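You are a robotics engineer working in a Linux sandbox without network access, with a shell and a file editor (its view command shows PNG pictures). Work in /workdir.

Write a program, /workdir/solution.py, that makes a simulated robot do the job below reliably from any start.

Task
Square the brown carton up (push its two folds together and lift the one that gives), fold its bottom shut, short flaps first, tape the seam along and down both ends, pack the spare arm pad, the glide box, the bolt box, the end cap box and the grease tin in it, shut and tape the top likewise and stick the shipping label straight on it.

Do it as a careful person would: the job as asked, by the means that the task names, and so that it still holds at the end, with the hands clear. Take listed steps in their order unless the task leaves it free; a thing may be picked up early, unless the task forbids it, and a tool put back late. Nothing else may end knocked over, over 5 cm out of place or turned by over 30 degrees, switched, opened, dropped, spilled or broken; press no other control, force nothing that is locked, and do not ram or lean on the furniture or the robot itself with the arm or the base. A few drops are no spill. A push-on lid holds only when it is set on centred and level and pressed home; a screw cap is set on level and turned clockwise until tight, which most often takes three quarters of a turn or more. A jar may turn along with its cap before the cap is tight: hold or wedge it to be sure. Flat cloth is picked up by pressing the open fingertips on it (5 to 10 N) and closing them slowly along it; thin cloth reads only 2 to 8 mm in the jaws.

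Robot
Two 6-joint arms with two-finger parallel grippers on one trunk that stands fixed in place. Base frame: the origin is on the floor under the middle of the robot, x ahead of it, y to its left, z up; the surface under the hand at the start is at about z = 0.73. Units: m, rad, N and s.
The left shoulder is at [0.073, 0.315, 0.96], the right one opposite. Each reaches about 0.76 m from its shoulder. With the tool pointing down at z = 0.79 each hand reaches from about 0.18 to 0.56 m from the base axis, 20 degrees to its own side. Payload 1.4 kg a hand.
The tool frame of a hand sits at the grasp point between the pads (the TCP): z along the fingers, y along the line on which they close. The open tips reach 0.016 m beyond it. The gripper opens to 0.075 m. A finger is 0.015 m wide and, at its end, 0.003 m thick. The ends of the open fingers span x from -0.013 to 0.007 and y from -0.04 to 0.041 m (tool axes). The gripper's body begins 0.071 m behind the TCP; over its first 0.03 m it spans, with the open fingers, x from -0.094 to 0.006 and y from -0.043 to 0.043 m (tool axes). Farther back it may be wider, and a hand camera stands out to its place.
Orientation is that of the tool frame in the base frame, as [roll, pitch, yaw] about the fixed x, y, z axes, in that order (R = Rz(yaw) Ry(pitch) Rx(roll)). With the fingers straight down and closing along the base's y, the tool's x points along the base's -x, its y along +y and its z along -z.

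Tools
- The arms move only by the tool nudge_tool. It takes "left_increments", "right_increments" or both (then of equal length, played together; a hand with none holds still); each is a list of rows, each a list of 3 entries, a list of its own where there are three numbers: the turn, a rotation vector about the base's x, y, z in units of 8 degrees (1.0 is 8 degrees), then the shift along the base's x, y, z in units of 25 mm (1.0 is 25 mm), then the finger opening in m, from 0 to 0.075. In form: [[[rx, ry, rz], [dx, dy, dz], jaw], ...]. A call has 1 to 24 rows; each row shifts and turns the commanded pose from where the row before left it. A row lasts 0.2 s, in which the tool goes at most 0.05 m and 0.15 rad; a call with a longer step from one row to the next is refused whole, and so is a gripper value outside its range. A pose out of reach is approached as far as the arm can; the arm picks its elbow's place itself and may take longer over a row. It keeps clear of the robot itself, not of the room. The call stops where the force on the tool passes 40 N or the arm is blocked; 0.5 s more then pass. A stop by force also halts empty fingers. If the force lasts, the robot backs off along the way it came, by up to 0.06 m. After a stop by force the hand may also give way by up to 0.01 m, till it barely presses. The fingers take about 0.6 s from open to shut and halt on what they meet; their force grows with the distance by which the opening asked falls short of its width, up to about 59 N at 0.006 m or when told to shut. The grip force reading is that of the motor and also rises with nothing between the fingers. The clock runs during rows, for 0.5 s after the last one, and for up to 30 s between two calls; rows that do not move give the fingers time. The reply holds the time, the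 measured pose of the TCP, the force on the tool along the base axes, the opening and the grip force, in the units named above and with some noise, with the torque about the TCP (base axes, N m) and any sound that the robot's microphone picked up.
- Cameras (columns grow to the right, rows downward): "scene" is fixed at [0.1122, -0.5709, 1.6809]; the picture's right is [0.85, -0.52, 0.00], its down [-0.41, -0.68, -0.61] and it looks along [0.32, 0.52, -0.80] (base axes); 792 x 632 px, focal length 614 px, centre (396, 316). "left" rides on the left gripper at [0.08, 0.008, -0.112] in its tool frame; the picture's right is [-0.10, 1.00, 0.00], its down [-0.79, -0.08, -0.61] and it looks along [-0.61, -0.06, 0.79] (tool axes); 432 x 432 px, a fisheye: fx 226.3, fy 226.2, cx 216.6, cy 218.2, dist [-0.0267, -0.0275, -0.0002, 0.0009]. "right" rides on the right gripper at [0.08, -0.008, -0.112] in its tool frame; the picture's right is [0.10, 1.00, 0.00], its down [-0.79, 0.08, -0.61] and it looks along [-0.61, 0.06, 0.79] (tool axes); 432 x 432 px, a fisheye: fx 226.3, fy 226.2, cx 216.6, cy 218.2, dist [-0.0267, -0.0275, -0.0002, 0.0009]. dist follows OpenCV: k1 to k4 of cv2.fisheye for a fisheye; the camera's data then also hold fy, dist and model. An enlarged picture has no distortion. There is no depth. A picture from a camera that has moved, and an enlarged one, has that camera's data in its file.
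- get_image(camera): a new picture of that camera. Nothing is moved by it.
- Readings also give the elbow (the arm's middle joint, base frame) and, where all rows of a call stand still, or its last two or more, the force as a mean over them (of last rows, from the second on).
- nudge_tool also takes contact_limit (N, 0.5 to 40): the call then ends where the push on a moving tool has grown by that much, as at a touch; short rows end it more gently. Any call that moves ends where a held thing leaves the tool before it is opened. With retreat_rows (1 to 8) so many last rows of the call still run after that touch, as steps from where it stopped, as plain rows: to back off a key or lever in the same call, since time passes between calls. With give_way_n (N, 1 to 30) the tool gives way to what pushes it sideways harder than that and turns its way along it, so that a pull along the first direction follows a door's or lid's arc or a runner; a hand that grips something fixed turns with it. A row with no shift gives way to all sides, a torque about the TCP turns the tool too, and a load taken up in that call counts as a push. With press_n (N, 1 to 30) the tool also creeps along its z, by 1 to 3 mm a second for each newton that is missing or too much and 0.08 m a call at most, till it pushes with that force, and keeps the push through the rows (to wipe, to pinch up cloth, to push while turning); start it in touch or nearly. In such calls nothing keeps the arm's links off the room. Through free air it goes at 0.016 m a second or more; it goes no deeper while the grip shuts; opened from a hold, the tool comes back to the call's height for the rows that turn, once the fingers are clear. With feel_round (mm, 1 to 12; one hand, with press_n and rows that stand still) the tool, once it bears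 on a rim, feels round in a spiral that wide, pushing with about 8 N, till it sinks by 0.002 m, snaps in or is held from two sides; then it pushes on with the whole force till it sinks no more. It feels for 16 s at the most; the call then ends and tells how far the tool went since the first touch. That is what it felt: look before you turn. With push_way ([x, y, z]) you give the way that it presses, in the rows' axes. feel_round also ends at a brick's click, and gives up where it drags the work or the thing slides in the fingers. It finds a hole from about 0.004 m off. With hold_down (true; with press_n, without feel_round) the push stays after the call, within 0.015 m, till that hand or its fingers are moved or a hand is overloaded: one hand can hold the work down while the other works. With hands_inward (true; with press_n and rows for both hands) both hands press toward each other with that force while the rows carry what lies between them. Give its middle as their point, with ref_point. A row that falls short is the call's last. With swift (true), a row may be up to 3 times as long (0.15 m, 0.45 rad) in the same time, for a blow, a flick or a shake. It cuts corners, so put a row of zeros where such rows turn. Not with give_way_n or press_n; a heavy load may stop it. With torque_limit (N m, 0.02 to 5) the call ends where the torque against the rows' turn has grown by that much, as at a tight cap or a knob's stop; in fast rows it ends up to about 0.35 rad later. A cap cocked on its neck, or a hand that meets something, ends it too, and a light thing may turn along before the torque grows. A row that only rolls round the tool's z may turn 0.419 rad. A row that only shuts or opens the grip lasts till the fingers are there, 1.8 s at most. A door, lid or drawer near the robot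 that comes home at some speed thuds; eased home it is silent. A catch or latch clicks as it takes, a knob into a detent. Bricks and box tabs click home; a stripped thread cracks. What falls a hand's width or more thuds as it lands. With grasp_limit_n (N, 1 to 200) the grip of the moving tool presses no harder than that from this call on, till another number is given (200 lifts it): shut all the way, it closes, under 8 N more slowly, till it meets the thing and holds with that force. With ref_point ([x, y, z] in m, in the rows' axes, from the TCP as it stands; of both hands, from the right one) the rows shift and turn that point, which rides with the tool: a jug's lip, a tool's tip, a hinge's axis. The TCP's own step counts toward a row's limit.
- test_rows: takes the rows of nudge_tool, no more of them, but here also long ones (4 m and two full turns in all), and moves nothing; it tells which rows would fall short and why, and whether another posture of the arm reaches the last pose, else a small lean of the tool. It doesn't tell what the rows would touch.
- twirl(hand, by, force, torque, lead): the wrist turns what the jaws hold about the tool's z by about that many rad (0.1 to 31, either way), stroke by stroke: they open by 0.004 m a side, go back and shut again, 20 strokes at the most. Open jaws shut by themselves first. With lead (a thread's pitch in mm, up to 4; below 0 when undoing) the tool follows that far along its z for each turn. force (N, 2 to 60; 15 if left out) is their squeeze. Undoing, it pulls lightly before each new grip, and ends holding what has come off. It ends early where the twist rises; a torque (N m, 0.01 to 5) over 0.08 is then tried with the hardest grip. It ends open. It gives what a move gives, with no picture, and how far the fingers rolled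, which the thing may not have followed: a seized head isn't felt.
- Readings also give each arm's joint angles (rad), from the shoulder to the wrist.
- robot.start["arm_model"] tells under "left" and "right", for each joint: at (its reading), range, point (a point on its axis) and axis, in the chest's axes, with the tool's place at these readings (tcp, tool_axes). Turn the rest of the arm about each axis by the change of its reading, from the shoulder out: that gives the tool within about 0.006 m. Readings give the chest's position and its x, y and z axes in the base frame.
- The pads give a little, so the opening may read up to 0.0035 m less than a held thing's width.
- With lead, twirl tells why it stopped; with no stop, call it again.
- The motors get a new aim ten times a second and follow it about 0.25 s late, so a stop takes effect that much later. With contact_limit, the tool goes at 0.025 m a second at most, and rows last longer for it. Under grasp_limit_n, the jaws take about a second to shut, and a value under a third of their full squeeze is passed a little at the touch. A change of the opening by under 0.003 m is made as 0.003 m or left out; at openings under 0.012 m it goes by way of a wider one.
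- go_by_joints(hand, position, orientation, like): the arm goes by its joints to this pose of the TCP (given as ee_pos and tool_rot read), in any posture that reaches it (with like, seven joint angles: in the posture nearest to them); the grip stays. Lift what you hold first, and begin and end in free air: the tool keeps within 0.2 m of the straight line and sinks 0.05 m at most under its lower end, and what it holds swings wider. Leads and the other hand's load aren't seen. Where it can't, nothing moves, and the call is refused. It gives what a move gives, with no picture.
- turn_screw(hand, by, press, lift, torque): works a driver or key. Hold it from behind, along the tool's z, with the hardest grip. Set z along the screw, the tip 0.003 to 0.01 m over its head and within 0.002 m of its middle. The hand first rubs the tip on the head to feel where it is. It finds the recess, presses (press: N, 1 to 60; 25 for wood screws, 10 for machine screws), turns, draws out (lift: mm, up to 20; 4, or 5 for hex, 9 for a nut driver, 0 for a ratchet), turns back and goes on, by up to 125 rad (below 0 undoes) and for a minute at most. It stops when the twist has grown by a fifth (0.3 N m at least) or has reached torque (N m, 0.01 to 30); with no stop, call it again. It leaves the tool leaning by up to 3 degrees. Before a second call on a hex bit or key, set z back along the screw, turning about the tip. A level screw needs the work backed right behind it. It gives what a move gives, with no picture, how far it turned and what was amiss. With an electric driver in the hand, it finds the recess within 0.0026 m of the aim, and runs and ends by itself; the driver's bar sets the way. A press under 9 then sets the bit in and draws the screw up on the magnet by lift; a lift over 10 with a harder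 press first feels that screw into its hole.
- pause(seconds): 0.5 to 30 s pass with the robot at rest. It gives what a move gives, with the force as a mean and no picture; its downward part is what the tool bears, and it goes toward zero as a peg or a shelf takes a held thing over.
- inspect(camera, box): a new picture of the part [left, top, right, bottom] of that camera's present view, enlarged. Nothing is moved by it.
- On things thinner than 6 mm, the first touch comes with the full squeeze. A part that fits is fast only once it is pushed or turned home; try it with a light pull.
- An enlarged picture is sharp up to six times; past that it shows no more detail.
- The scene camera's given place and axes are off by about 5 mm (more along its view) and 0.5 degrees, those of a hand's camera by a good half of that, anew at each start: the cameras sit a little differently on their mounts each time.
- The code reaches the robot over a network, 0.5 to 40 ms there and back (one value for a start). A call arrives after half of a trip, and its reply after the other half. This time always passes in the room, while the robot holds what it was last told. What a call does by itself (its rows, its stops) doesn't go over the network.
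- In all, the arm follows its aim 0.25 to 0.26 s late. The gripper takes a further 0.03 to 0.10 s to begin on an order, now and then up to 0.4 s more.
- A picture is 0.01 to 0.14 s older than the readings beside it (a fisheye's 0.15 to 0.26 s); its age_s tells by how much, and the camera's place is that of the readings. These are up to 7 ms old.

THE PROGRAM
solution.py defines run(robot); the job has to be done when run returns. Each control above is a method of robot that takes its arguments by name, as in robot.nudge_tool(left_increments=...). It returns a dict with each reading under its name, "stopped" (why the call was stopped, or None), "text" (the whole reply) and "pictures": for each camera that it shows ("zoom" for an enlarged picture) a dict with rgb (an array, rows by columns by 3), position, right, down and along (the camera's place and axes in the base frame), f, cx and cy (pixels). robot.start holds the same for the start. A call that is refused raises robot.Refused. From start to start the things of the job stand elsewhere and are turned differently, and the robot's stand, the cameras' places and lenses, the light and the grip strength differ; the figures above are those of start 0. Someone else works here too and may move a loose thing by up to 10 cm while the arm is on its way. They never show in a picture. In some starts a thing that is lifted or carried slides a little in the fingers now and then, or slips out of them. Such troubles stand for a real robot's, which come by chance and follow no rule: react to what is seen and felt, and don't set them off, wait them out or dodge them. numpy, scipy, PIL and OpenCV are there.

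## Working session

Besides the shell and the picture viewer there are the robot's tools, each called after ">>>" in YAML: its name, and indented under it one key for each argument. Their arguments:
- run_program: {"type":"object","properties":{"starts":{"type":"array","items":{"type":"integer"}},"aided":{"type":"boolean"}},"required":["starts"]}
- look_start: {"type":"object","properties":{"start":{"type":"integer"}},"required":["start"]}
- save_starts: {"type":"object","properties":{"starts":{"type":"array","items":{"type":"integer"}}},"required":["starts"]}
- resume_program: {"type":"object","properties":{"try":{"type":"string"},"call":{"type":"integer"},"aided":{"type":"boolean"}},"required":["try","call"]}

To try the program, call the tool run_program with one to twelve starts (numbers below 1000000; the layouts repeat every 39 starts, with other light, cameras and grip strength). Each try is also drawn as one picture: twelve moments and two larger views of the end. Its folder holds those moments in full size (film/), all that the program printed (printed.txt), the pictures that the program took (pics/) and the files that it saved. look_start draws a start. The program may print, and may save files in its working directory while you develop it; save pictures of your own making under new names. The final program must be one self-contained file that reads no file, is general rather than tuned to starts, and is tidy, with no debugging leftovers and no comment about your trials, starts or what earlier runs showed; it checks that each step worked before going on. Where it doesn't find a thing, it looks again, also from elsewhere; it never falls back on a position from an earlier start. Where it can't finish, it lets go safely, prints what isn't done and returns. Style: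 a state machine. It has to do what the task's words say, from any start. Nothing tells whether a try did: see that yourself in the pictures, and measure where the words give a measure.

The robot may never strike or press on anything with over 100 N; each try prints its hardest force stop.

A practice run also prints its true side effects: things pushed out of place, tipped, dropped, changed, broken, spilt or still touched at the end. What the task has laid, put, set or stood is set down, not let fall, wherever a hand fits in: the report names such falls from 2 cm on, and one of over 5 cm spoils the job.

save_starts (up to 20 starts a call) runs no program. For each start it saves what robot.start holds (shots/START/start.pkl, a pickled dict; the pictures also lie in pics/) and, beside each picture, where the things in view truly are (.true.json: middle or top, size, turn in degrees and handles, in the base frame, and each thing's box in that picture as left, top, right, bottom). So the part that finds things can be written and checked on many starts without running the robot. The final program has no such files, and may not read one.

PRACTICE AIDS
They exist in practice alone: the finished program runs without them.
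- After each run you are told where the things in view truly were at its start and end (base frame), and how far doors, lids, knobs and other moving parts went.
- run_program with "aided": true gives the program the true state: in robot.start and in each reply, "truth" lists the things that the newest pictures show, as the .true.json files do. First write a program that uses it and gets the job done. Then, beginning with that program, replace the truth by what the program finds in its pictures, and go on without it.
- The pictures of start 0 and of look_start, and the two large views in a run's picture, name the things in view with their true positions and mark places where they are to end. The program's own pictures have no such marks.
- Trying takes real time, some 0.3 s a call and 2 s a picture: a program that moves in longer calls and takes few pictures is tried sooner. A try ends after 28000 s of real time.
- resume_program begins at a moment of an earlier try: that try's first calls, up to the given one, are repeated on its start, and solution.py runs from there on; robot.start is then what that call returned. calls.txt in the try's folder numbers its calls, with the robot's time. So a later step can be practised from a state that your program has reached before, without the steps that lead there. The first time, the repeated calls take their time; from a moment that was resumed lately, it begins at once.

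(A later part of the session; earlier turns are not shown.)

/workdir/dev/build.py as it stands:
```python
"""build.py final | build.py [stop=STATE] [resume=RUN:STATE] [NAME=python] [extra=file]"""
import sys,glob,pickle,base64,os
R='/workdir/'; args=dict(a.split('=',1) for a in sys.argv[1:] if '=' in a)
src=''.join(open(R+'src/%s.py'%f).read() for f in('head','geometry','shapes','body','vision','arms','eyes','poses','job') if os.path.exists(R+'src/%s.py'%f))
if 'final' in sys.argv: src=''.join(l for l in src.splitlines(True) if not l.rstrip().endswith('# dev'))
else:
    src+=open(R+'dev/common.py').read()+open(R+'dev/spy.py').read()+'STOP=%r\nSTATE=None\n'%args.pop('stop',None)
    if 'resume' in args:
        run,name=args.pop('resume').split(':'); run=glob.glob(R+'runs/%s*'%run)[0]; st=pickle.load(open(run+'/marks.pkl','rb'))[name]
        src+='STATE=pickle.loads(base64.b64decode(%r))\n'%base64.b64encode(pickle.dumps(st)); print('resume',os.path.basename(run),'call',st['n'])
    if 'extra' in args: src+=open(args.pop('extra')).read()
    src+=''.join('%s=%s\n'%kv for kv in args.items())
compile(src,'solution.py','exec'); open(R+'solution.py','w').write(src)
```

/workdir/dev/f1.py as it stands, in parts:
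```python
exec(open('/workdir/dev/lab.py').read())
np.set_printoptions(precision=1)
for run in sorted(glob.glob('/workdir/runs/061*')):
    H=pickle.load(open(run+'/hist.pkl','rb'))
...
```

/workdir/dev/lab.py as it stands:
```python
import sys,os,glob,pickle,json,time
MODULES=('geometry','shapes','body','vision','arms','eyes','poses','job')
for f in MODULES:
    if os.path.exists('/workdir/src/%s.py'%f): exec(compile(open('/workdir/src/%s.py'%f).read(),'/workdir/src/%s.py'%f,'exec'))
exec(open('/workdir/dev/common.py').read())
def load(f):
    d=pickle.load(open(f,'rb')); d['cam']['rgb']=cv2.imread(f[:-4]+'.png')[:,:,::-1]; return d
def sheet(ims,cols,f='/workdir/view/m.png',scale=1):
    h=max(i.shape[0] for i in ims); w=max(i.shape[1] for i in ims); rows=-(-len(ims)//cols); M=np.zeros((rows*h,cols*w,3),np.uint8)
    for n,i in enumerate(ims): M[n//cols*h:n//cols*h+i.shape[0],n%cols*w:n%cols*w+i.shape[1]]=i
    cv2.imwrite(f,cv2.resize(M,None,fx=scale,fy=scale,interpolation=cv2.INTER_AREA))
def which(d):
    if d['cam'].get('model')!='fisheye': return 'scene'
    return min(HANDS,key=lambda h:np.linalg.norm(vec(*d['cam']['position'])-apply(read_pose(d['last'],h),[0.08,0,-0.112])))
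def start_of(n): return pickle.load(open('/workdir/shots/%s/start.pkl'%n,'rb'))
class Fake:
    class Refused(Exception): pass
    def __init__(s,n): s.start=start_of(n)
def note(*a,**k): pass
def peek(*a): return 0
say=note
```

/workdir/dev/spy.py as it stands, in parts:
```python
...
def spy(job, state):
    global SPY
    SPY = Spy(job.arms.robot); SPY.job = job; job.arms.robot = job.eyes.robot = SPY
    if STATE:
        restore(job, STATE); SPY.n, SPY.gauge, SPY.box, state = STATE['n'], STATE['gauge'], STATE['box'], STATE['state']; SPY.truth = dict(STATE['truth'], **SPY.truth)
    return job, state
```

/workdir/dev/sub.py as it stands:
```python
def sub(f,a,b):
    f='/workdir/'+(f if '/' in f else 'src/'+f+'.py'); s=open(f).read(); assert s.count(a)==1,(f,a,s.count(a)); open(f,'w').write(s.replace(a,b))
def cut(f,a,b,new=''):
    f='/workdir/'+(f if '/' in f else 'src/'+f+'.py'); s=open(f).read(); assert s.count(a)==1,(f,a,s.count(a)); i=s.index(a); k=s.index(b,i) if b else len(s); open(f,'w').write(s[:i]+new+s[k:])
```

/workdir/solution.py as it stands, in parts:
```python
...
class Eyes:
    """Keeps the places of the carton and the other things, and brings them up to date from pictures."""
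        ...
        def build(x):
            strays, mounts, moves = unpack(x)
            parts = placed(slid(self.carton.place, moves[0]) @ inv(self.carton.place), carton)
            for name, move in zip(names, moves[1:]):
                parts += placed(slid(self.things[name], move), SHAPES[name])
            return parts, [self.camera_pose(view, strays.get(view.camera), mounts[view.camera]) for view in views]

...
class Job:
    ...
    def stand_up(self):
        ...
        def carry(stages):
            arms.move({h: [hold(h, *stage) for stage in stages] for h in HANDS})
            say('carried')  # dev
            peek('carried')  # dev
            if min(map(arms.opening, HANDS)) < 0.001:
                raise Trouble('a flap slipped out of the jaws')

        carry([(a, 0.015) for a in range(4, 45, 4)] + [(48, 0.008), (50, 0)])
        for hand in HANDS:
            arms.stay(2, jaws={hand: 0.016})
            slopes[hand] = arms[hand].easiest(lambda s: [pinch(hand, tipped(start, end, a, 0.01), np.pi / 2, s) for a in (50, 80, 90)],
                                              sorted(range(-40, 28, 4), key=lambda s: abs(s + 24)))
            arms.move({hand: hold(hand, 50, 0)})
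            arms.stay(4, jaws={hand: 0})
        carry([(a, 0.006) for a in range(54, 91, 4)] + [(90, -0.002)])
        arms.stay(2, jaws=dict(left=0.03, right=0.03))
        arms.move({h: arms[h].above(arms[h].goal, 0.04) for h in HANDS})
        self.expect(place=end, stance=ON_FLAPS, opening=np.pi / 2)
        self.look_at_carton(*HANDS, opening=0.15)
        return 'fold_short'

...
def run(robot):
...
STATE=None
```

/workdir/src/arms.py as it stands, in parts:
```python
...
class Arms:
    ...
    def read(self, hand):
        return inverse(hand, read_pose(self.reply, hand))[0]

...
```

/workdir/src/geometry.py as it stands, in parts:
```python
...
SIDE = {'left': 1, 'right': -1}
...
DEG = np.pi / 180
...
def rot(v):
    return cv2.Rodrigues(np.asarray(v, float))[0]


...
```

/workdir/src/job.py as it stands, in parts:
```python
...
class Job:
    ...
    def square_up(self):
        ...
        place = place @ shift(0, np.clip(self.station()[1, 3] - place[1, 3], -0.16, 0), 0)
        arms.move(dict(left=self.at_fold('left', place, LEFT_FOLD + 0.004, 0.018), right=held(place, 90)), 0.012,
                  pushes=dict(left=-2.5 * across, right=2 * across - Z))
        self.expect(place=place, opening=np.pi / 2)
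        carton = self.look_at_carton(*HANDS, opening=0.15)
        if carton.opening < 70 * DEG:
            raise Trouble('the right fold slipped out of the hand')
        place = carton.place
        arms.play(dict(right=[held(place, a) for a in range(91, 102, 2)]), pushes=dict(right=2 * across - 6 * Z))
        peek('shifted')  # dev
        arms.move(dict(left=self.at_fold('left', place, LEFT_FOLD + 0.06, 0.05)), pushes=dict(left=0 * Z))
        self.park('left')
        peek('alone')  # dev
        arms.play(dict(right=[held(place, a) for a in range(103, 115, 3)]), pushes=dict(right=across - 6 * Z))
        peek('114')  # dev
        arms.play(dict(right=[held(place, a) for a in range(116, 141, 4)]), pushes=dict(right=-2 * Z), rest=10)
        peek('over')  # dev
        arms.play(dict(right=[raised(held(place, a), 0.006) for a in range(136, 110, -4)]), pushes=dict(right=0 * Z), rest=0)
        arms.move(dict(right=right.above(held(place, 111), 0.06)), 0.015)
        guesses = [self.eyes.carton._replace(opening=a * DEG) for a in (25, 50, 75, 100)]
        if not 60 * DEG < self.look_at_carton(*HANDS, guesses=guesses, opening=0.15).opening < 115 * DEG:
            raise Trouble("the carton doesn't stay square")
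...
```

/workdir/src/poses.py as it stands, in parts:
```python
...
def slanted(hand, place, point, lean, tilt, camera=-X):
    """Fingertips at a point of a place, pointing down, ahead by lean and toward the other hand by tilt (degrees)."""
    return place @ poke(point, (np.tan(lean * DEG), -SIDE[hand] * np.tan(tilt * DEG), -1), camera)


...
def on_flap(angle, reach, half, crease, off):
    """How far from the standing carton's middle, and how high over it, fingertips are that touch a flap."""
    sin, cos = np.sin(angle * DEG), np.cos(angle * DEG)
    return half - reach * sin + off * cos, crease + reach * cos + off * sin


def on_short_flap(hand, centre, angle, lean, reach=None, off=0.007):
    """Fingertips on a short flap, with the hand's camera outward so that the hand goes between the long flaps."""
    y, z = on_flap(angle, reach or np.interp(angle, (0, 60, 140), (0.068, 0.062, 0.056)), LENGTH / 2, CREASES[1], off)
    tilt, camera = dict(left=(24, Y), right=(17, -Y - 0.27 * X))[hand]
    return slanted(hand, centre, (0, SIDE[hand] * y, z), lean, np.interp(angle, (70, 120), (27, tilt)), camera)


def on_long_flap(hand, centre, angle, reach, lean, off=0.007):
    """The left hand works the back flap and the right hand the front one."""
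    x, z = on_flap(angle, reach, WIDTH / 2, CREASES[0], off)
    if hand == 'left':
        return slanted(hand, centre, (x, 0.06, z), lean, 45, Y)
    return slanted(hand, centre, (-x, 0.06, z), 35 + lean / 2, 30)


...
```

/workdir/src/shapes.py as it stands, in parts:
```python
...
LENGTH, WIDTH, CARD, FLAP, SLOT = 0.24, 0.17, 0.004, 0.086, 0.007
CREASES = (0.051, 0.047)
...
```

View /workdir/view/m.png

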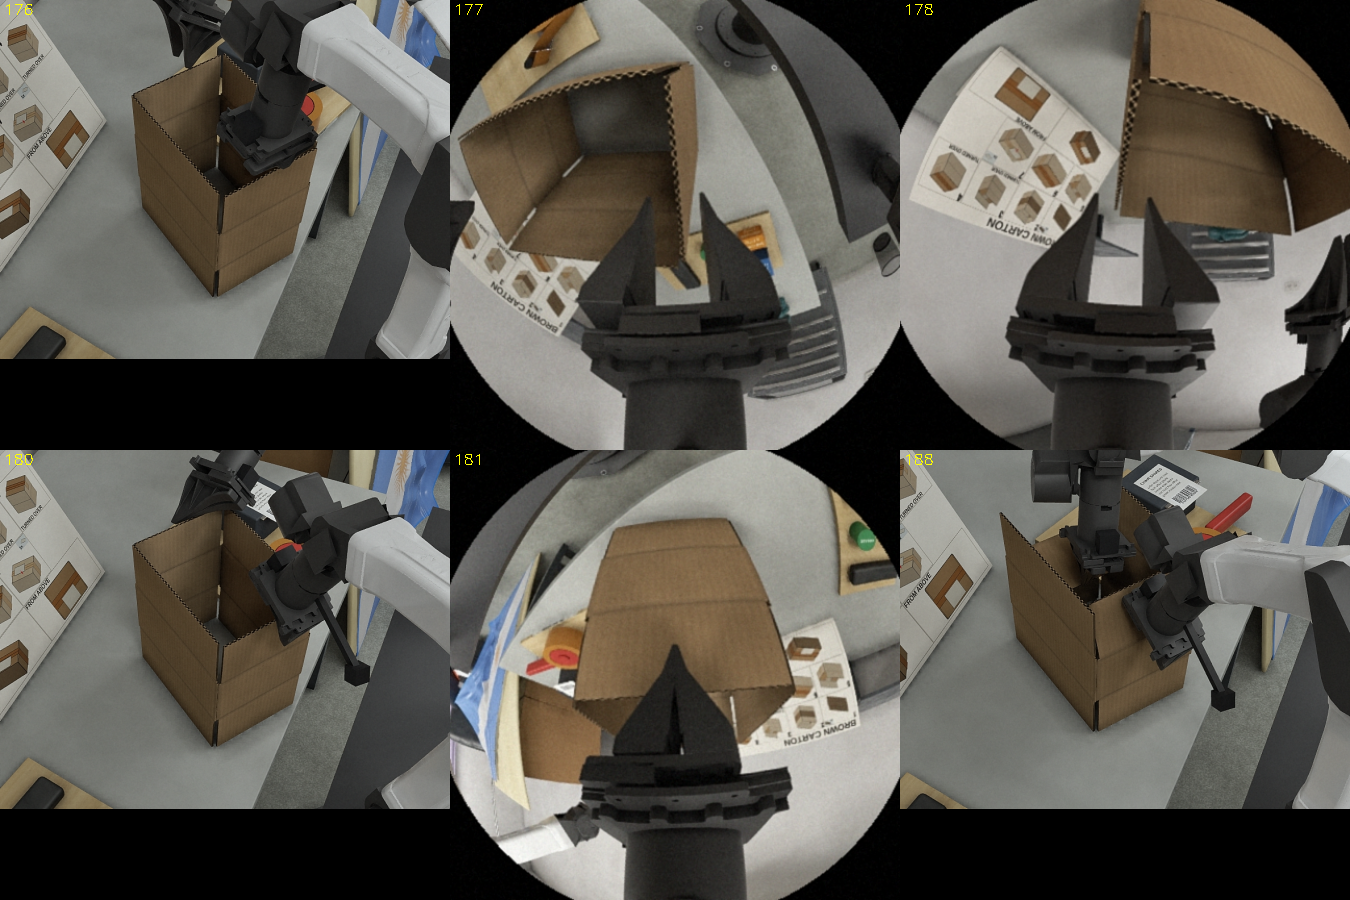

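```bash
cd /workdir; dev/l '5|2|19' 170 'carried|pinch'; cat > /tmp/e.py <<'E'
exec(open('/workdir/dev/sub.py').read())
cut('poses',"def on_short_flap(","def on_long_flap(",'''def on_short_flap(hand, centre, angle, lean, reach=None, off=0.007):
    """Fingertips on a short flap; as it goes down, the hand's camera swings outward, clear of the long flaps."""
    y, z = on_flap(angle, reach or np.interp(angle, (0, 60, 140), (0.068, 0.062, 0.056)), LENGTH / 2, CREASES[1], off)
    tilt, roll = dict(left=(24, 90), right=(17, -75))[hand]
    swung = np.interp(angle, (45, 95), (0, 1))
    return slanted(hand, centre, (0.015 * (swung - 1), SIDE[hand] * y, z), lean, np.interp(angle, (90, 120), (25, tilt)),
                   rot(-swung * roll * DEG * Z) @ -X)


''')
sub('job',"range(91, 102, 2)]","range(91, 96)]")
sub('job',"range(103, 115, 3)]","range(99, 115, 3)]")
E
python3 /tmp/e.py; dev/dd 2 19 2>&1 | cut -c1-250 | grep -E 'fold|TROU'; python3 dev/build.py resume=068_start19:fold_short;  python3 dev/build.py resume=068_start6:fold_short
```

```text
## 068_start19
138    pinch l dp [ 0 3 -1] F [-1.4 -0.2 1.2] jaw 3.1
138    pinch r dp [3 1 2] F [-0.9 -0. -0.1] jaw 3.1
139    carried l dp [ 1 2 -1] F [-0.5 -0.3 1. ] jaw 3.1
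139    carried r dp [ 1 1 -1] F [-0.5 -0.5 1.3] jaw 3.1
140    carried T[0.451 0.039 0.888] a[0.65 -0.01 -0.76] b-1 tilt 0 open 90.2 bot 1/0/0/-1 top 1/0/0/-0 F [-1 0 1] [-1 0 1]
147    carried l dp [ 1 2 10] F [ 0.1 -1.6 -6.4] jaw 2.8
147    carried r dp [-2 0 9] F [ 0.5 0.2 -1.6] jaw 3.1
148    carried T[0.419 0.039 0.866] a[0.01 0.01 -1.00] b57 tilt -0 open 91.1 bot 1/-0/0/0 top 1/0/0/-0 F [ 0 -2 -6] [ 1 0 -2]
## 068_start2
140    pinch l dp [ 0 -3 -1] F [ 0.4 0.3 -0.3] jaw 3.0
140    pinch r dp [ 0 -1 1] F [0. 0.2 0. ] jaw 3.0
141    carried l dp [ 3 -2 1] F [-0.5 0.4 0.2] jaw 3.0
141    carried r dp [ 3 0 -2] F [-1.3 -0.3 2.5] jaw 3.0
142    carried T[0.453 -0.053 0.888] a[0.66 -0.01 -0.75] b-0 tilt -0 open 90.1 bot 0/1/0/0 top 1/0/0/-0 F [-1 0 0] [-1 0 2]
149    carried l dp [10 3 16] F [-1.1 -1.7 -5.6] jaw 3.0
149    carried r dp [ 5 3 10] F [-1.6 -1. -0.5] jaw 3.0
150    carried T[0.432 -0.044 0.869] a[0.04 0.04 -1.00] b45 tilt -0 open 91.6 bot 0/-2/0/1 top 1/0/0/-0 F [-1 -2 -6] [-2 -1 0]
## 068_start5
138    pinch l dp [ 0 0 -2] F [-0.7 0.1 1. ] jaw 3.1
138    pinch r dp [-1 -1 -2] F [-0. 0. 0.4] jaw 3.2
139    carried l dp [ 3 -2 -3] F [-0.3 0.3 0.9] jaw 3.1
139    carried r dp [ 2 0 -2] F [-0.4 0. 1. ] jaw 3.1
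140    carried T[0.453 -0.044 0.889] a[0.65 -0.00 -0.76] b-0 tilt -0 open 90.0 bot 0/0/0/0 top 1/0/0/-0 F [0 0 1] [0 0 1]
147    carried l dp [5 4 8] F [-0.7 -1.3 -3.2] jaw 2.9
147    carried r dp [ 7 5 12] F [-0.1 -0.5 -2.8] jaw 2.9
148    carried T[0.428 -0.036 0.868] a[0.03 0.03 -1.00] b47 tilt -0 open 90.0 bot 0/-2/0/0 top 1/0/0/-0 F [-1 -1 -3] [ 0 0 -3]
resume 068_start19 call 153
resume 068_start6 call 158
```

```bash
cd /workdir; R=066 dev/l '6|2|19' 170 'carried'; python3 dev/build.py resume=068_start19:fold_short
```

```text
## 066_start19
135    carried l dp [2 0 0] F [-0.4 0.1 0.3] jaw 3.1
135    carried r dp [-2 0 0] F [ 0.4 -0.1 -0.3] jaw 3.1
136    carried T[0.453 0.039 0.889] a[0.65 0.01 -0.76] b0 tilt 0 open 89.4 bot 0/-1/0/0 top 0/0/0/-0 F [0 0 0] [0 0 0]
143    carried l dp [0 2 8] F [-0.1 -1.5 -4. ] jaw 2.8
143    carried r dp [-1 2 11] F [ 1.2 0.6 -3. ] jaw 2.8
144    carried T[0.403 0.041 0.868] a[0.01 0.02 -1.00] b59 tilt 0 open 88.9 bot 0/-1/0/-0 top 0/0/0/-0 F [ 0 -2 -4] [ 1 1 -3]
## 066_start2
139    carried l dp [ 0 -1 2] F [ 0.1 0.2 -0.5] jaw 3.0
139    carried r dp [1 0 2] F [-0.3 -0. -0.3] jaw 3.0
140    carried T[0.450 -0.052 0.890] a[0.65 -0.01 -0.76] b1 tilt -1 open 88.6 bot 0/1/0/0 top 1/0/0/-0 F [0 0 0] [0 0 0]
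147    carried l dp [-2 -1 7] F [ 0.4 0. -1.2] jaw 3.0
147    carried r dp [0 5 8] F [ 0.1 -0.8 -1.5] jaw 3.0
148    carried T[0.399 -0.052 0.866] a[-0.00 0.00 -1.00] b46 tilt 0 open 90.4 bot 0/-1/0/0 top 1/0/0/-0 F [ 0 0 -1] [ 0 -1 -2]
## 066_start6
175    carried l dp [-2 0 -1] F [-0. 0.3 1.1] jaw 2.9
175    carried r dp [-3 0 1] F [ 0.2 -0.3 0.4] jaw 3.0
176    carried T[0.446 0.038 0.890] a[0.65 -0.01 -0.76] b-1 tilt 0 open 90.5 bot 0/1/0/-0 top 1/0/0/-0 F [0 0 1] [0 0 0]
183    carried l dp [-1 2 7] F [ 0.1 -1. -3.2] jaw 3.0
183    carried r dp [-2 4 9] F [-0. -0.7 -1. ] jaw 3.0
184    carried T[0.404 0.043 0.869] a[0.02 0.02 -1.00] b59 tilt -0 open 90.2 bot 0/-1/1/0 top 1/0/0/-0 F [ 0 -1 -3] [ 0 -1 -1]
resume 068_start19 call 153
```

>>> resume_program:
  try: "068_start19"
  call: 153
  aided: true

```text
start 19: the program crashed; ended at 199 s after 0 calls; force stops 0; side effects: none; picture: runs/069_start19/film.png
truly, at the start (base frame, m): brown carton middle [0.422, 0.183, 0.732], turned -85.0 degrees; spare arm pad middle [0.581, 0.434, 0.754], turned -98.0 degrees; brown carton inside top [0.378, 0.179, 0.818], turned -85.0 degrees; glide box middle [0.379, 0.504, 0.761], turned -98.0 degrees; bolt box middle [0.473, 0.495, 0.757], turned -98.0 degrees; end cap box middle [0.365, 0.41, 0.759], turned -8.0 degrees; grease tin middle [0.47, 0.399, 0.757], turned -98.0 degrees; shipping label middle [0.483, -0.366, 0.817], turned -107.0 degrees; brown carton back bottom flap middle [0.344, 0.006, 0.742], turned to 0.0 degrees (shut 90.0, open 0.0); brown carton back wall middle [0.438, 0.014, 0.742], turned to 178.0 degrees (shut 90.0, open 0.0); brown carton front bottom flap middle [0.329, 0.175, 0.732], turned to 0.0 degrees (shut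 90.0, open 0.0); brown carton left bottom flap middle [0.33, 0.21, 0.739], turned to 0.0 degrees (shut 90.0, open 0.0); brown carton left wall middle [0.419, 0.218, 0.739], turned to 2.0 degrees (shut 90.0, open 0.0); brown carton back top flap middle [0.531, 0.023, 0.742], turned to 0.0 degrees (shut 90.0, open 0.0); teal work t-shirt middle [0.477, 0.772, 0.774], its own corners (two of the hem, then the upper outer ends) [[0.383, 0.764, 0.734], [0.488, 0.792, 0.732], [0.397, 0.644, 0.742], [0.408, 0.832, 0.731]], the middle of its top edge [0.588, 0.74, 0.734], 12% lying open; brown carton front top flap middle [0.516, 0.192, 0.732], turned to 0.0 degrees (shut 90.0, open 0.0)
truly, at the end (base frame, m): brown carton middle [0.376, -0.035, 0.866], turned -33.0 degrees; spare arm pad middle [0.581, 0.434, 0.754], turned -98.0 degrees; brown carton inside top [0.423, 0.038, 0.911], turned -33.0 degrees; glide box middle [0.379, 0.504, 0.761], turned -98.0 degrees; bolt box middle [0.473, 0.495, 0.757], turned -98.0 degrees; end cap box middle [0.365, 0.41, 0.759], turned -8.0 degrees; grease tin middle [0.47, 0.399, 0.757], turned -98.0 degrees; shipping label middle [0.483, -0.366, 0.817], turned -107.0 degrees; brown carton right bottom flap middle [0.524, -0.027, 0.956], turned to 0.2 degrees (shut 90.0, open 0.0); brown carton left bottom flap middle [0.319, 0.105, 0.956], turned to -0.7 degrees (shut 90.0, open 0.0); brown carton front bottom flap middle [0.377, -0.035, 0.96], turned to 0.6 degrees (shut 90.0, open 0.0); brown carton right wall middle [0.525, -0.027, 0.866], turned to 90.9 degrees (shut 90.0, open 0.0); brown carton left wall middle [0.32, 0.105, 0.866], turned to 90.9 degrees (shut 90.0, open 0.0); brown carton back bottom flap middle [0.468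, 0.112, 0.96], turned to 0.0 degrees (shut 90.0, open 0.0); brown carton back wall middle [0.468, 0.112, 0.866], turned to 89.1 degrees (shut 90.0, open 0.0); brown carton right top flap middle [0.525, -0.027, 0.777], turned to -0.0 degrees (shut 90.0, open 0.0)
truly, parts that move: brown carton back bottom flap turns from 90 (shut) to 0 (open) degrees: 0 at the start, 0 to 0 on the way, 0 at the end; brown carton back wall turns from 90 (shut) to 0 (open) degrees: 178 at the start, 45 to 178 on the way, 89.1 at the end; brown carton front bottom flap turns from 90 (shut) to 0 (open) degrees: 0 at the start, 0 to 0.6 on the way, 0.6 at the end; brown carton left bottom flap turns from 90 (shut) to 0 (open) degrees: 0 at the start, -0.7 to 0.2 on the way, -0.7 at the end; brown carton left wall turns from 90 (shut) to 0 (open) degrees: 2 at the start, 2 to 135 on the way, 90.9 at the end; brown carton back top flap turns from 90 (shut) to 0 (open) degrees: 0 at the start, 0 to 0.1 on the way, 0.1 at the end; brown carton front top flap turns from 90 (shut) to 0 (open) degrees: 0 at the start, 0 to 10.2 on the way, -0 at the end; brown carton left top flap turns from 90 (shut) to 0 (open) degrees: 0 at the start, 0 to 0 on the way, 0 at the end
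Traceback (most recent call last):
  File "solution.py", line 1848, in run
    job, state = Job(robot), 'survey'
                 ~~~^^^^^^^
  File "solution.py", line 1182, in __init__
    self.eyes = Eyes(robot, self.arms)
                ~~~~^^^^^^^^^^^^^^^^^^
  File "solution.py", line 886, in __init__
    self.fitting = {hand: inv(read_pose(robot.start, hand)) @ View(robot.start['pictures'][hand]).pose for hand in HANDS}
                                                                   ~~~~~~~~~~~~~~~~~~~~~~~^^^^^^
KeyError: 'left'
```

```bash
cd /workdir; head -c 600 runs/068_start19/pics/000_left.json; cat > /tmp/e.py <<'E'
exec(open('/workdir/dev/sub.py').read())
sub('dev/build.py',"print('resume',","src+='METAS=%r\\n'%{c:{k:v for k,v in p.items() if k!='rgb'}|{'shape':p['rgb'].shape} for c,p in pickle.load(open(R+'shots/%s/start.pkl'%run.split('start')[-1],'rb'))['pictures'].items()}; print('resume',")
open('/workdir/dev/spy.py','a').write('''_eyes_init = Eyes.__init__
def eyes_init(self, robot, arms):
    if STATE: robot.start['pictures'] = {c: dict(m, rgb=np.zeros(m['shape'], np.uint8)) for c, m in METAS.items()}
    _eyes_init(self, robot, arms)
Eyes.__init__ = eyes_init
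''')
sub('job',"carry([(a, 0.006) for a in range(54, 91, 4)] + [(90, -0.002)])","carry([(a, min(0.014, (a - 46) / 1000)) for a in range(54, 91, 4)] + [(90, 0.003)])")
E
python3 /tmp/e.py;  python3 dev/build.py resume=068_start19:fold_short; tail -3 solution.py | cut -c1-300 | grep METAS
```

```text
{"position": [0.1069, 0.6312, 1.0662], "right": [0.0805, 0.9966, 0.0176], "down": [0.7756, -0.0737, 0.6268], "along": [0.6259, -0.0368, -0.7789], "f": 226.3, "cx": 216.6, "cy": 218.2, "fy": 226.2, "dist": [-0.0267, -0.0275, -0.0002, 0.0009], "model": "fisheye", "age_s": 0.192}resume 068_start19 call 153
METAS={'scene': {'position': array([0.1728, 0.7125, 1.6827]), 'right': array([-0.9079, -0.4191,  0.    ]), 'down': array([-0.3456,  0.7488, -0.5655]), 'along': array([ 0.237 , -0.5135, -0.8247]), 'f': 738.6, 'cx': 396.0, 'cy': 316.0, 'age_s': 0.051, 'shape': (632, 792, 3)}, 'right': {'position': arr
```

>>> resume_program:
  try: "068_start19"
  call: 153
  aided: true

```text
start 19: the program crashed; ended at 199 s after 0 calls; force stops 0; side effects: none; picture: runs/070_start19/film.png
truly, at the start (base frame, m): brown carton middle [0.422, 0.183, 0.732], turned -85.0 degrees; spare arm pad middle [0.581, 0.434, 0.754], turned -98.0 degrees; brown carton inside top [0.378, 0.179, 0.818], turned -85.0 degrees; glide box middle [0.379, 0.504, 0.761], turned -98.0 degrees; bolt box middle [0.473, 0.495, 0.757], turned -98.0 degrees; end cap box middle [0.365, 0.41, 0.759], turned -8.0 degrees; grease tin middle [0.47, 0.399, 0.757], turned -98.0 degrees; shipping label middle [0.483, -0.366, 0.817], turned -107.0 degrees; brown carton back bottom flap middle [0.344, 0.006, 0.742], turned to 0.0 degrees (shut 90.0, open 0.0); brown carton back wall middle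 [0.438, 0.014, 0.742], turned to 178.0 degrees (shut 90.0, open 0.0); brown carton front bottom flap middle [0.329, 0.175, 0.732], turned to 0.0 degrees (shut 90.0, open 0.0); brown carton left bottom flap middle [0.33, 0.21, 0.739], turned to 0.0 degrees (shut 90.0, open 0.0); brown carton left wall middle [0.419, 0.218, 0.739], turned to 2.0 degrees (shut 90.0, open 0.0); brown carton back top flap middle [0.531, 0.023, 0.742], turned to 0.0 degrees (shut 90.0, open 0.0); teal work t-shirt middle [0.477, 0.772, 0.774], its own corners (two of the hem, then the upper outer ends) [[0.383, 0.764, 0.734], [0.488, 0.792, 0.732], [0.397, 0.644, 0.742], [0.408, 0.832, 0.731]], the middle of its top edge [0.588, 0.74, 0.734], 12% lying open; brown carton front top flap middle [0.516, 0.192, 0.732], turned to 0.0 degrees (shut 90.0, open 0.0)
truly, at the end (base frame, m): brown carton middle [0.376, -0.035, 0.866], turned -33.0 degrees; spare arm pad middle [0.581, 0.434, 0.754], turned -98.0 degrees; brown carton inside top [0.423, 0.038, 0.911], turned -33.0 degrees; glide box middle [0.379, 0.504, 0.761], turned -98.0 degrees; bolt box middle [0.473, 0.495, 0.757], turned -98.0 degrees; end cap box middle [0.365, 0.41, 0.759], turned -8.0 degrees; grease tin middle [0.47, 0.399, 0.757], turned -98.0 degrees; shipping label middle [0.483, -0.366, 0.817], turned -107.0 degrees; brown carton right bottom flap middle [0.524, -0.027, 0.956], turned to 0.2 degrees (shut 90.0, open 0.0); brown carton left bottom flap middle [0.319, 0.105, 0.956], turned to -0.7 degrees (shut 90.0, open 0.0); brown carton front bottom flap middle [0.377, -0.035, 0.96], turned to 0.6 degrees (shut 90.0, open 0.0); brown carton right wall middle [0.525, -0.027, 0.866], turned to 90.9 degrees (shut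 90.0, open 0.0); brown carton left wall middle [0.32, 0.105, 0.866], turned to 90.9 degrees (shut 90.0, open 0.0); brown carton back bottom flap middle [0.468, 0.112, 0.96], turned to 0.0 degrees (shut 90.0, open 0.0); brown carton back wall middle [0.468, 0.112, 0.866], turned to 89.1 degrees (shut 90.0, open 0.0); brown carton right top flap middle [0.525, -0.027, 0.777], turned to -0.0 degrees (shut 90.0, open 0.0)
truly, parts that move: brown carton back bottom flap turns from 90 (shut) to 0 (open) degrees: 0 at the start, 0 to 0 on the way, 0 at the end; brown carton back wall turns from 90 (shut) to 0 (open) degrees: 178 at the start, 89.1 to 178 on the way, 89.1 at the end; brown carton front bottom flap turns from 90 (shut) to 0 (open) degrees: 0 at the start, 0 to 0.6 on the way, 0.6 at the end; brown carton left bottom flap turns from 90 (shut) to 0 (open) degrees: 0 at the start, -0.7 to 0 on the way, -0.7 at the end; brown carton left wall turns from 90 (shut) to 0 (open) degrees: 2 at the start, 2 to 90.9 on the way, 90.9 at the end; brown carton back top flap turns from 90 (shut) to 0 (open) degrees: 0 at the start, 0 to 0 on the way, 0 at the end; brown carton front top flap turns from 90 (shut) to 0 (open) degrees: 0 at the start, 0 to 0 on the way, 0 at the end; brown carton right bottom flap turns from 90 (shut) to 0 (open) degrees: 0.2 at the start, 0.2 to 0.2 on the way, 0.2 at the end
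Traceback (most recent call last):
  File "solution.py", line 2006, in <module>
    METAS={'scene': {'position': array([0.1728, 0.7125, 1.6827]), 'right': array([-0.9079, -0.4191,  0.    ]), 'down': array([-0.3456,  0.7488, -0.5655]), 'along': array([ 0.237 , -0.5135, -0.8247]), 'f': 738.6, 'cx': 396.0, 'cy': 316.0, 'age_s': 0.051, 'shape': (632, 792, 3)}, 'right': {'position': array([0.189 , 0.0034, 1.0686]), 'right': array([-1.18e-01,  9.93e-01,  6.00e-04]), 'down': array([0.7786, 0.0921, 0.6208]), 'along': array([ 0.6165,  0.0737, -0.7839]), 'f': 226.3, 'cx': 216.6, 'cy': 218.2, 'fy': 226.2, 'dist': array([-0.0267, -0.0275, -0.0002,  0.0009]), 'model': 'fisheye', 'age_s': 0.234, 'shape': (432, 432, 3)}, 'left': {'position': array([0.1069, 0.6312, 1.0662]), 'right': array([0.0805, 0.9966, 0.0176]), 'down': array([ 0.7756, -0.0737,  0.6268]), 'along': array([ 0.6259, -0.0368, -0.7789]), 'f': 226.3, 'cx': 216.6, 'cy': 218.2, 'fy': 226.2, 'dist': array([-0.0267, -0.0275, -0.0002,  0.0009]), 'model': 'fisheye', 'age_s': 0.192, 'shape': (432, 432, 3)}}
                                 ^^^^^
NameError: name 'array' is not defined. Did you forget to import 'array'?
```

```bash
cd /workdir; sed -i "s/src+='METAS=%r/src+='array=np.array;METAS=%r/" dev/build.py; python3 dev/build.py resume=068_start19:fold_short; python3 -c "exec(open('solution.py').read())" && echo ok
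```

```text
resume 068_start19 call 153
ok
```

>>> resume_program:
  try: "068_start19"
  call: 153
  aided: true

```text
start 19: the program ran to its end; ended at 453 s after 170 calls; force stops 0; side effects: none; picture: runs/071_start19/film.png
truly, at the start (base frame, m): brown carton middle [0.422, 0.183, 0.732], turned -85.0 degrees; spare arm pad middle [0.581, 0.434, 0.754], turned -98.0 degrees; brown carton inside top [0.378, 0.179, 0.818], turned -85.0 degrees; glide box middle [0.379, 0.504, 0.761], turned -98.0 degrees; bolt box middle [0.473, 0.495, 0.757], turned -98.0 degrees; end cap box middle [0.365, 0.41, 0.759], turned -8.0 degrees; grease tin middle [0.47, 0.399, 0.757], turned -98.0 degrees; shipping label middle [0.483, -0.366, 0.817], turned -107.0 degrees; brown carton back bottom flap middle [0.344, 0.006, 0.742], turned to 0.0 degrees (shut 90.0, open 0.0); brown carton back wall middle [0.438, 0.014, 0.742], turned to 178.0 degrees (shut 90.0, open 0.0); brown carton front bottom flap middle [0.329, 0.175, 0.732], turned to 0.0 degrees (shut 90.0, open 0.0); brown carton left bottom flap middle [0.33, 0.21, 0.739], turned to 0.0 degrees (shut 90.0, open 0.0); brown carton left wall middle [0.419, 0.218, 0.739], turned to 2.0 degrees (shut 90.0, open 0.0); brown carton back top flap middle [0.531, 0.023, 0.742], turned to 0.0 degrees (shut 90.0, open 0.0); teal work t-shirt middle [0.477, 0.772, 0.774], its own corners (two of the hem, then the upper outer ends) [[0.383, 0.764, 0.734], [0.488, 0.792, 0.732], [0.397, 0.644, 0.742], [0.408, 0.832, 0.731]], the middle of its top edge [0.588, 0.74, 0.734], 12% lying open; brown carton front top flap middle [0.516, 0.192, 0.732], turned to 0.0 degrees (shut 90.0, open 0.0)
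truly, at the end (base frame, m): brown carton middle [0.325, -0.048, 0.773], turned 134.0 degrees; spare arm pad middle [0.581, 0.434, 0.754], turned -98.0 degrees; brown carton inside top [0.394, 0.018, 0.788], turned 134.0 degrees; glide box middle [0.379, 0.504, 0.761], turned -98.0 degrees; bolt box middle [0.473, 0.495, 0.757], turned -98.0 degrees; end cap box middle [0.365, 0.41, 0.759], turned -8.0 degrees; grease tin middle [0.47, 0.399, 0.757], turned -98.0 degrees; shipping label middle [0.483, -0.366, 0.817], turned -107.0 degrees; red tape gun middle [0.389, -0.309, 0.771], turned 74.0 degrees; label feeder middle [0.507, -0.373, 0.779], turned -107.0 degrees; order board middle [0.487, 0.448, 0.736], turned -98.0 degrees; brown carton left top flap middle [0.419, -0.123, 0.897], turned to 0.3 degrees (shut 90.0, open 0.0); packing board middle [0.488, -0.294, 0.736], turned -107.0 degrees; brown carton front top flap middle [0.284, -0.087, 0.848], turned to -0.4 degrees (shut 90.0, open 0.0); brown carton right wall middle [0.29, 0.09, 0.824], turned to 88.3 degrees (shut 90.0, open 0.0); brown carton right top flap middle [0.251, 0.053, 0.896], turned to 0.1 degrees (shut 90.0, open 0.0)
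truly, parts that move: brown carton back bottom flap turns from 90 (shut) to 0 (open) degrees: 0 at the start, -1.5 to 90.5 on the way, 55.6 at the end; brown carton back wall turns from 90 (shut) to 0 (open) degrees: 178 at the start, 87.8 to 178 on the way, 91.7 at the end; brown carton front bottom flap turns from 90 (shut) to 0 (open) degrees: 0 at the start, -2 to 90.6 on the way, 59.9 at the end; brown carton left bottom flap turns from 90 (shut) to 0 (open) degrees: 0 at the start, -0.7 to 153.5 on the way, 89.8 at the end; brown carton left wall turns from 90 (shut) to 0 (open) degrees: 2 at the start, 2 to 92.1 on the way, 88.3 at the end; brown carton back top flap turns from 90 (shut) to 0 (open) degrees: 0 at the start, -0.9 to 2.1 on the way, 1 at the end; brown carton front top flap turns from 90 (shut) to 0 (open) degrees: 0 at the start, -0.7 to 3.8 on the way, -0.4 at the end; brown carton right bottom flap turns from 90 (shut) to 0 (open) degrees: 0.2 at the start, 0.2 to 149.2 on the way, 88.9 at the end
turn_over: can't make out the carton
```

```bash
cd /workdir; dev/l 19 190 | grep -v -E "nudge_tool \{'heard" | sed -e 's/ steer/ s/; s/ heard//' | cut -c1-190
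```

```text
## 071_start19
157 carton met [0.74] at 0.417 0.038 57 open 91 flaps 2/-0/-1/-1 err [-2.6 -1.2 0.7] 0.3 tilt -0 open 90.9 bot 1/-1/0/0 top 1/0/0/-0
162    bend 137 144 T[0.425 0.040 0.866] a[0.00 0.00 -1.00] b58 tilt -0 open 87.7 bot -1/140/0/136 top 1/0/0/-0 F [-3 2 -2] [ 2 -2 -2]
164    bend 149 153 T[0.425 0.040 0.866] a[0.00 0.00 -1.00] b58 tilt 0 open 87.7 bot -1/154/0/146 top 1/0/0/-0 F [-2 1 -2] [ 2 -2 -1]
166    held T[0.424 0.041 0.866] a[0.00 0.00 -1.00] b58 tilt 0 open 87.7 bot -1/153/0/149 top 1/0/0/-0 F [-2 2 -2] [ 1 -1 -2]
170 carton met [0.53] at 0.420 0.041 58 open 88 flaps 0/94/-2/90 err [-2.8 0.8 0.9] 0.1 tilt 0 open 87.8 bot -1/94/-1/91 top 1/0/0/-0
170 == fold_long t=250
174 carton met [0.55] at 0.420 0.041 57 open 88 flaps -0/96/-3/90 err [-2.6 -0. 0.7] -0.4 tilt 0 open 87.8 bot -1/94/-1/91 top 0/0/1/-0
178    stroke 34 10 T[0.425 0.042 0.866] a[-0.00 -0.00 -1.00] b62 tilt 0 open 87.7 bot 11/94/26/91 top 0/0/1/-0 F [-2 -6 -4] [ 1 4 -1]
183    stroke 30 50 T[0.424 0.039 0.866] a[-0.00 -0.00 -1.00] b62 tilt 0 open 87.7 bot 49/94/22/91 top 1/0/1/-0 F [-1 -4 -4] [ 2 3 -3]
186    stroke 50 52 T[0.416 0.034 0.866] a[-0.00 -0.00 -1.00] b64 tilt 0 open 89.4 bot 55/94/26/91 top 3/0/1/-0 F [-1 -7 -6] [ 2 4 -3]
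189    stroke 90 90 T[0.418 0.036 0.866] a[-0.00 -0.00 -1.00] b64 tilt 0 open 88.7 bot 90/94/86/91 top 2/0/1/-0 F [-2 -1 -5] [ 1 1 -6]
194 carton met [0.31 0.45 0.38 0.42] at 0.413 0.039 64 open 88 flaps 56/92/55/93 err [-3.7 0.5 0.8] -0.2 tilt 0 open 89.5 bot 53/94/53/91 top 2/0/1/-0
194 == tape t=287
198 find met [0.47] gun at 0.373 -0.293 0.770 73 err -2.9 1.2 -0.6 mm 1.2 deg
205    grip r dp [15 -7 10] F [-0.6 1.6 -4.6] jaw 23.0
211 held met 0.15 moved [ 0.7 0.1 -1.5] turned [-0. 4.4 0. ] gun at 0.604 -0.060 1.024 -90 err 16.4 -9.5 2.2 mm 19.0 deg
211 carton met [0.55] at 0.415 0.041 65 open 88 flaps 54/92/54/93 err [-1.4 3. 0.8] 0.8 tilt 0 open 89.5 bot 53/94/53/91 top 1/0/1/-0
218 held met 0.13 moved [-2.7 0.1 -5.4] turned [0. 3.6 0. ] gun at 0.603 -0.062 1.029 -85 err 15.9 -10.9 5.9 mm 22.9 deg
218 carton met [0.49] at 0.413 0.043 64 open 88 flaps 91/90/90/90 err [-3.3 4.2 0.8] 0.0 tilt 0 open 89.1 bot 90/94/90/92 top 1/0/1/-0
222   roll at [ 4. -156. 5.] s -2 F [ 1. 3.7 -1.5] 
223   roll at [ 3. -152. 6.] s -3 F [ 0.3 6.6 -0.6] 
224   roll at [ -1. -149. 13.] s -3 F [0.2 6.6 0.2] 
225   roll at [ -2. -148. 21.] s -1 F [0.2 6.7 0.3] 
226   roll at [ -2. -147. 33.] s 0 F [ 0.7 6.6 -0.1] 
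227   roll at [ -1. -147. 40.] s 0 F [0.5 6.6 0.1] 
228   roll at [ -0. -146. 50.] s 1 F [0.5 6.6 0.3] 
229   roll at [ 4. -142. 65.] s -2 F [ 0.4 1. -1.4] 
230   roll at [ -2. -125. 67.] s 0 F [-0.9 -0.1 1.6] 
231   roll at [ -0. -109. 68.] s 0 F [-0.8 -0.2 1.2] 
232   roll at [ -5. -100. 66.] s 2 F [ 0.5 0.4 -7.9] 
233   roll at [ -4. -81. 65.] s 4 F [ 1.2 -0.1 -8.9] 
234   roll at [ -2. -68. 65.] s 5 F [ 1.1 -0.2 -9.1] 
235   roll at [ -1. -57. 65.] s 6 F [ 1.2 -0.3 -9. ] 
236   roll at [ -0. -46. 65.] s 6 F [ 1.2 -0.3 -9. ] 
237   roll at [ -0. -36. 65.] s 6 F [ 1.4 -0.3 -9.4] 
238   roll at [ -0. -26. 65.] s 6 F [ 1.6 -0.3 -9.5] 
239   roll at [ -1. -16. 65.] s 7 F [ 1.6 -0.3 -9.5] 
240   roll at [ 0. -5. 65.] s 7 F [ 1.4 -0.4 -9.3] 
241   roll at [ 1. 4. 65.] s 6 F [ 1.2 -0.3 -8.8] 
242   roll at [-0. 16. 66.] s 6 F [ 1.1 -0.4 -8.6] 
247 held met 0.11 moved [ 1.1 0.1 -4.3] turned [-0. 6.5 0. ] gun at 0.431 0.024 1.077 -86 err 13.1 -16.7 2.6 mm 5.6 deg
247 carton met [0.54] at 0.412 0.041 64 open 88 flaps 91/90/90/90 err [-4.7 1.6 0.8] -0.4 tilt 0 open 89.3 bot 90/96/87/94 top 1/0/1/-0
250   roll at [ 0. 21. 67.] s 6 F [ 1.4 -0.1 -8.5] 
251   roll at [ 2. 29. 68.] s 5 F [ 1.5 -0.2 -8.7] 
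252   roll at [ 4. 39. 69.] s 3 F [ 0.9 -0.2 -8.1] 
253   roll at [ 2. 49. 70.] s 2 F [ 1.3 -0.3 -8.5] 
254   roll at [ 3. 58. 71.] s 1 F [ 1.3 -0.4 -8.4] 
255   roll at [ 3. 68. 72.] s -1 F [ 1.4 -0.4 -8.3] 
256   roll at [ 4. 80. 73.] s -3 F [ 2.1 -1. -9.5] 
257   roll at [ 3. 89. 74.] s -4 F [ 1.5 -0.7 -8.8] 
258   roll at [ 6. 92. 74.] s -7 F [ 0.3 0.2 -8.2] 
259   roll at [ -2. 117. 53.] s -6 F [ 0.7 -1.1 -7.5] 
260   roll at [-42. 138. -3.] s 15 F [ 0.9 -0.8 -0.8] 
261   roll at [-18. 146. -7.] s 24 F [-0.2 0.3 1. ] 
262   roll at [ 22. 122. 57.] s 13 F [ 0.4 -0.4 0.3] 
263   roll at [ 11. 135. 62.] s 7 F [ 1.1 -0.8 -0.1] 
264   roll at [ 4. 143. 48.] s 5 F [ 1.4 -1. -0.1] 
265   roll at [ 1. 141. 39.] s 5 F [ 1.2 -0.7 -0. ] 
266   roll at [-13. 112. 46.] s 11 F [ 0.8 -1.2 0. ] 
267   roll at [ -9. 109. 43.] s 16 F [ 0.5 -4.1 -0.5] 
268   roll at [ -7. 109. 32.] s 19 F [ 1. -4.2 0. ] 
269   roll at [ -6. 109. 22.] s 22 F [ 1.6 -4.3 0.3] 
270   roll at [ -3. 109. 11.] s 23 F [ 1.9 -4.5 0.1] 
271   roll at [ -1. 110. 1.] s 24 F [ 1.3 -4.2 0.5] 
272   roll at [ -1. 109. -8.] s 24 F [ 1.8 -4.7 -0.2] 
273   roll at [ 3. 108. -1.] s 23 F [ 1.1 -3.3 0.1] 
274   roll at [ 5. 108. 2.] s 20 F [ 1.2 -3.6 -0.8] 
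275   roll at [ 7. 111. 2.] s 17 F [ 2.4 -4.7 -2.7] 
276   roll at [ 9. 120. 3.] s 12 F [ 3.8 -6. -4.4] 
277   roll at [ 11. 129. 5.] s 7 F [ 4.6 -6.6 -5.7] 
278   roll at [ 13. 138. 7.] s 0 F [ 3.5 -6.3 -5. ] 
279   roll at [ 13. 140. 14.] s -6 F [ 3.4 -6.1 -5.5] 
280   roll at [ 7. 125. 17.] s -10 F [ 1.8 -4.6 -3.8] 
280 taped rips 0 snaps 0
281   roll at [-15. 159. 3.] s -2 F [ 0.7 -0.5 0. ] 
284 == lay_gun t=398
288 held met 0.02 moved [ 1.1 -0.1 1.4] turned [-0. 0.7 0. ] gun at 0.366 -0.295 0.821 72 err -12.1 9.2 -10.0 mm 1.6 deg
292    set r dp [ 2 -2 5] F [ 0.5 0.4 -0.3] jaw 21.8
296 find met [0.53] gun at 0.383 -0.306 0.772 74 err -2.9 2.3 0.7 mm 0.6 deg
298 carton met [0.21 0.48] at 0.471 0.052 94 open 88 flaps 90/90/90/90 err [-1.8 2.3 0.4] -0.1 tilt 0 open 88.2 bot 90/96/45/94 top -1/0/2/-0
298 == turn_over t=416
302 carton met [0.44 0.48] at 0.471 0.052 93 open 88 flaps 90/90/90/90 err [-1.8 2.8 0.6] -0.7 tilt -0 open 88.2 bot 54/93/45/90 top -1/0/2/-0
310    up l dp [ 8 -23 18] F [-2.5 -2.9 -0.3] jaw 0.0
310    up r dp [-20 14 6] F [3. 2.5 0.9] jaw 0.0
311    up T[0.414 0.033 0.883] a[-0.23 0.16 0.96] b-135 tilt 16 open 87.7 bot 52/91/48/90 top -1/0/1/-0 F [-3 -3 0] [3 3 1]
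313    down l dp [ 13 -23 25] F [-2.3 -3.1 -0.3] jaw 0.0
313    down r dp [-19 15 15] F [ 2.6 3.1 -1.1] jaw 0.0
318 carton met [0.17 0.19 0.19 0.16] at 0.416 -0.007 38 open 88 flaps 2/0/1/-0 err [ 15.4 -38.7 -38.7] -4.9 tilt 0 open 88.3 bot 62/90/57/90 top -0/0/1/0
319    TROUBLE turn_over can't make out the carton T[0.400 0.031 0.824] a[-0.14 -0.13 0.98] b-137 tilt 0 open 88.3 bot 62/90/57/90 top -0/0/1/0 F [ 0 -2 -2] [ 1 2 -1]
```

```bash
cd /workdir; ls runs/071_start19/pics | grep png | tr '\n' ' '; sed -n 40,62p runs/071_start19/calls.txt | tr '\n' ';'; ls runs/071_start19/film
```

```text
180_right.png 182_zoom.png 183_left.png 184_right.png 190_zoom.png 192_zoom.png 195_zoom.png 197_zoom.png 198_left.png 199_right.png 201_zoom.png 202_left.png 203_right.png 207_zoom.png 213_zoom.png 216_zoom.png 219_zoom.png 223_zoom.png 224_left.png 225_right.png 228_zoom.png 229_right.png 242_zoom.png 243_left.png 244_right.png 249_zoom.png 250_left.png 251_right.png 280_zoom.png 281_left.png 282_right.png 324_zoom.png 325_right.png 333_zoom.png 334_right.png 335_zoom.png 336_left.png 338_zoom.png 339_left.png 340_right.png 349_zoom.png 355_zoom.png 356_left.png 357_right.png 358_zoom.png 40 61.7 s inspect;41 61.8 s get_image;42 61.9 s inspect;43 66.1 s nudge_tool;44 66.1 s inspect;45 66.1 s get_image;46 66.2 s get_image;47 68.5 s nudge_tool;48 70.0 s nudge_tool;49 71.2 s nudge_tool;50 72.5 s nudge_tool;51 73.6 s nudge_tool;52 74.7 s nudge_tool;53 75.8 s nudge_tool;54 77.2 s nudge_tool;55 78.1 s nudge_tool;56 79.4 s nudge_tool;57 79.4 s inspect;58 79.4 s get_image;59 79.5 s get_image;60 81.8 s nudge_tool;61 81.8 s inspect;62 81.9 s get_image;00_199s.png
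01_212s.png
02_246s.png
03_285s.png
04_301s.png
05_317s.png
06_334s.png
07_353s.png
08_372s.png
09_414s.png
10_438s.png
11_453s.png
```

```bash
cd /workdir; cat > dev/p <<'E'
#!/usr/bin/env python3
# p RUNGLOB size cols n1 n2 fK ...: sheet of pictures by file number (fK: film frame K)
exec(open('/workdir/dev/lab.py').read())
run=glob.glob('/workdir/runs/'+sys.argv[1]+'*')[0]; s=int(sys.argv[2]); ims=[]
for n in sys.argv[4:]:
    f=glob.glob(run+('/film/%02d_*.png'%int(n[1:]) if n[0]=='f' else '/pics/%03d_*.png'%int(n)))[0]; i=cv2.imread(f); i=cv2.resize(i,None,fx=s/max(i.shape),fy=s/max(i.shape),interpolation=cv2.INTER_AREA); cv2.putText(i,n,(3,14),0,.5,(0,255,255)); ims.append(i)
sheet(ims,int(sys.argv[3]))
E
dev/p 071_start19 450 3 228 229 f4 242 243 244
```

```text
(no output)
```

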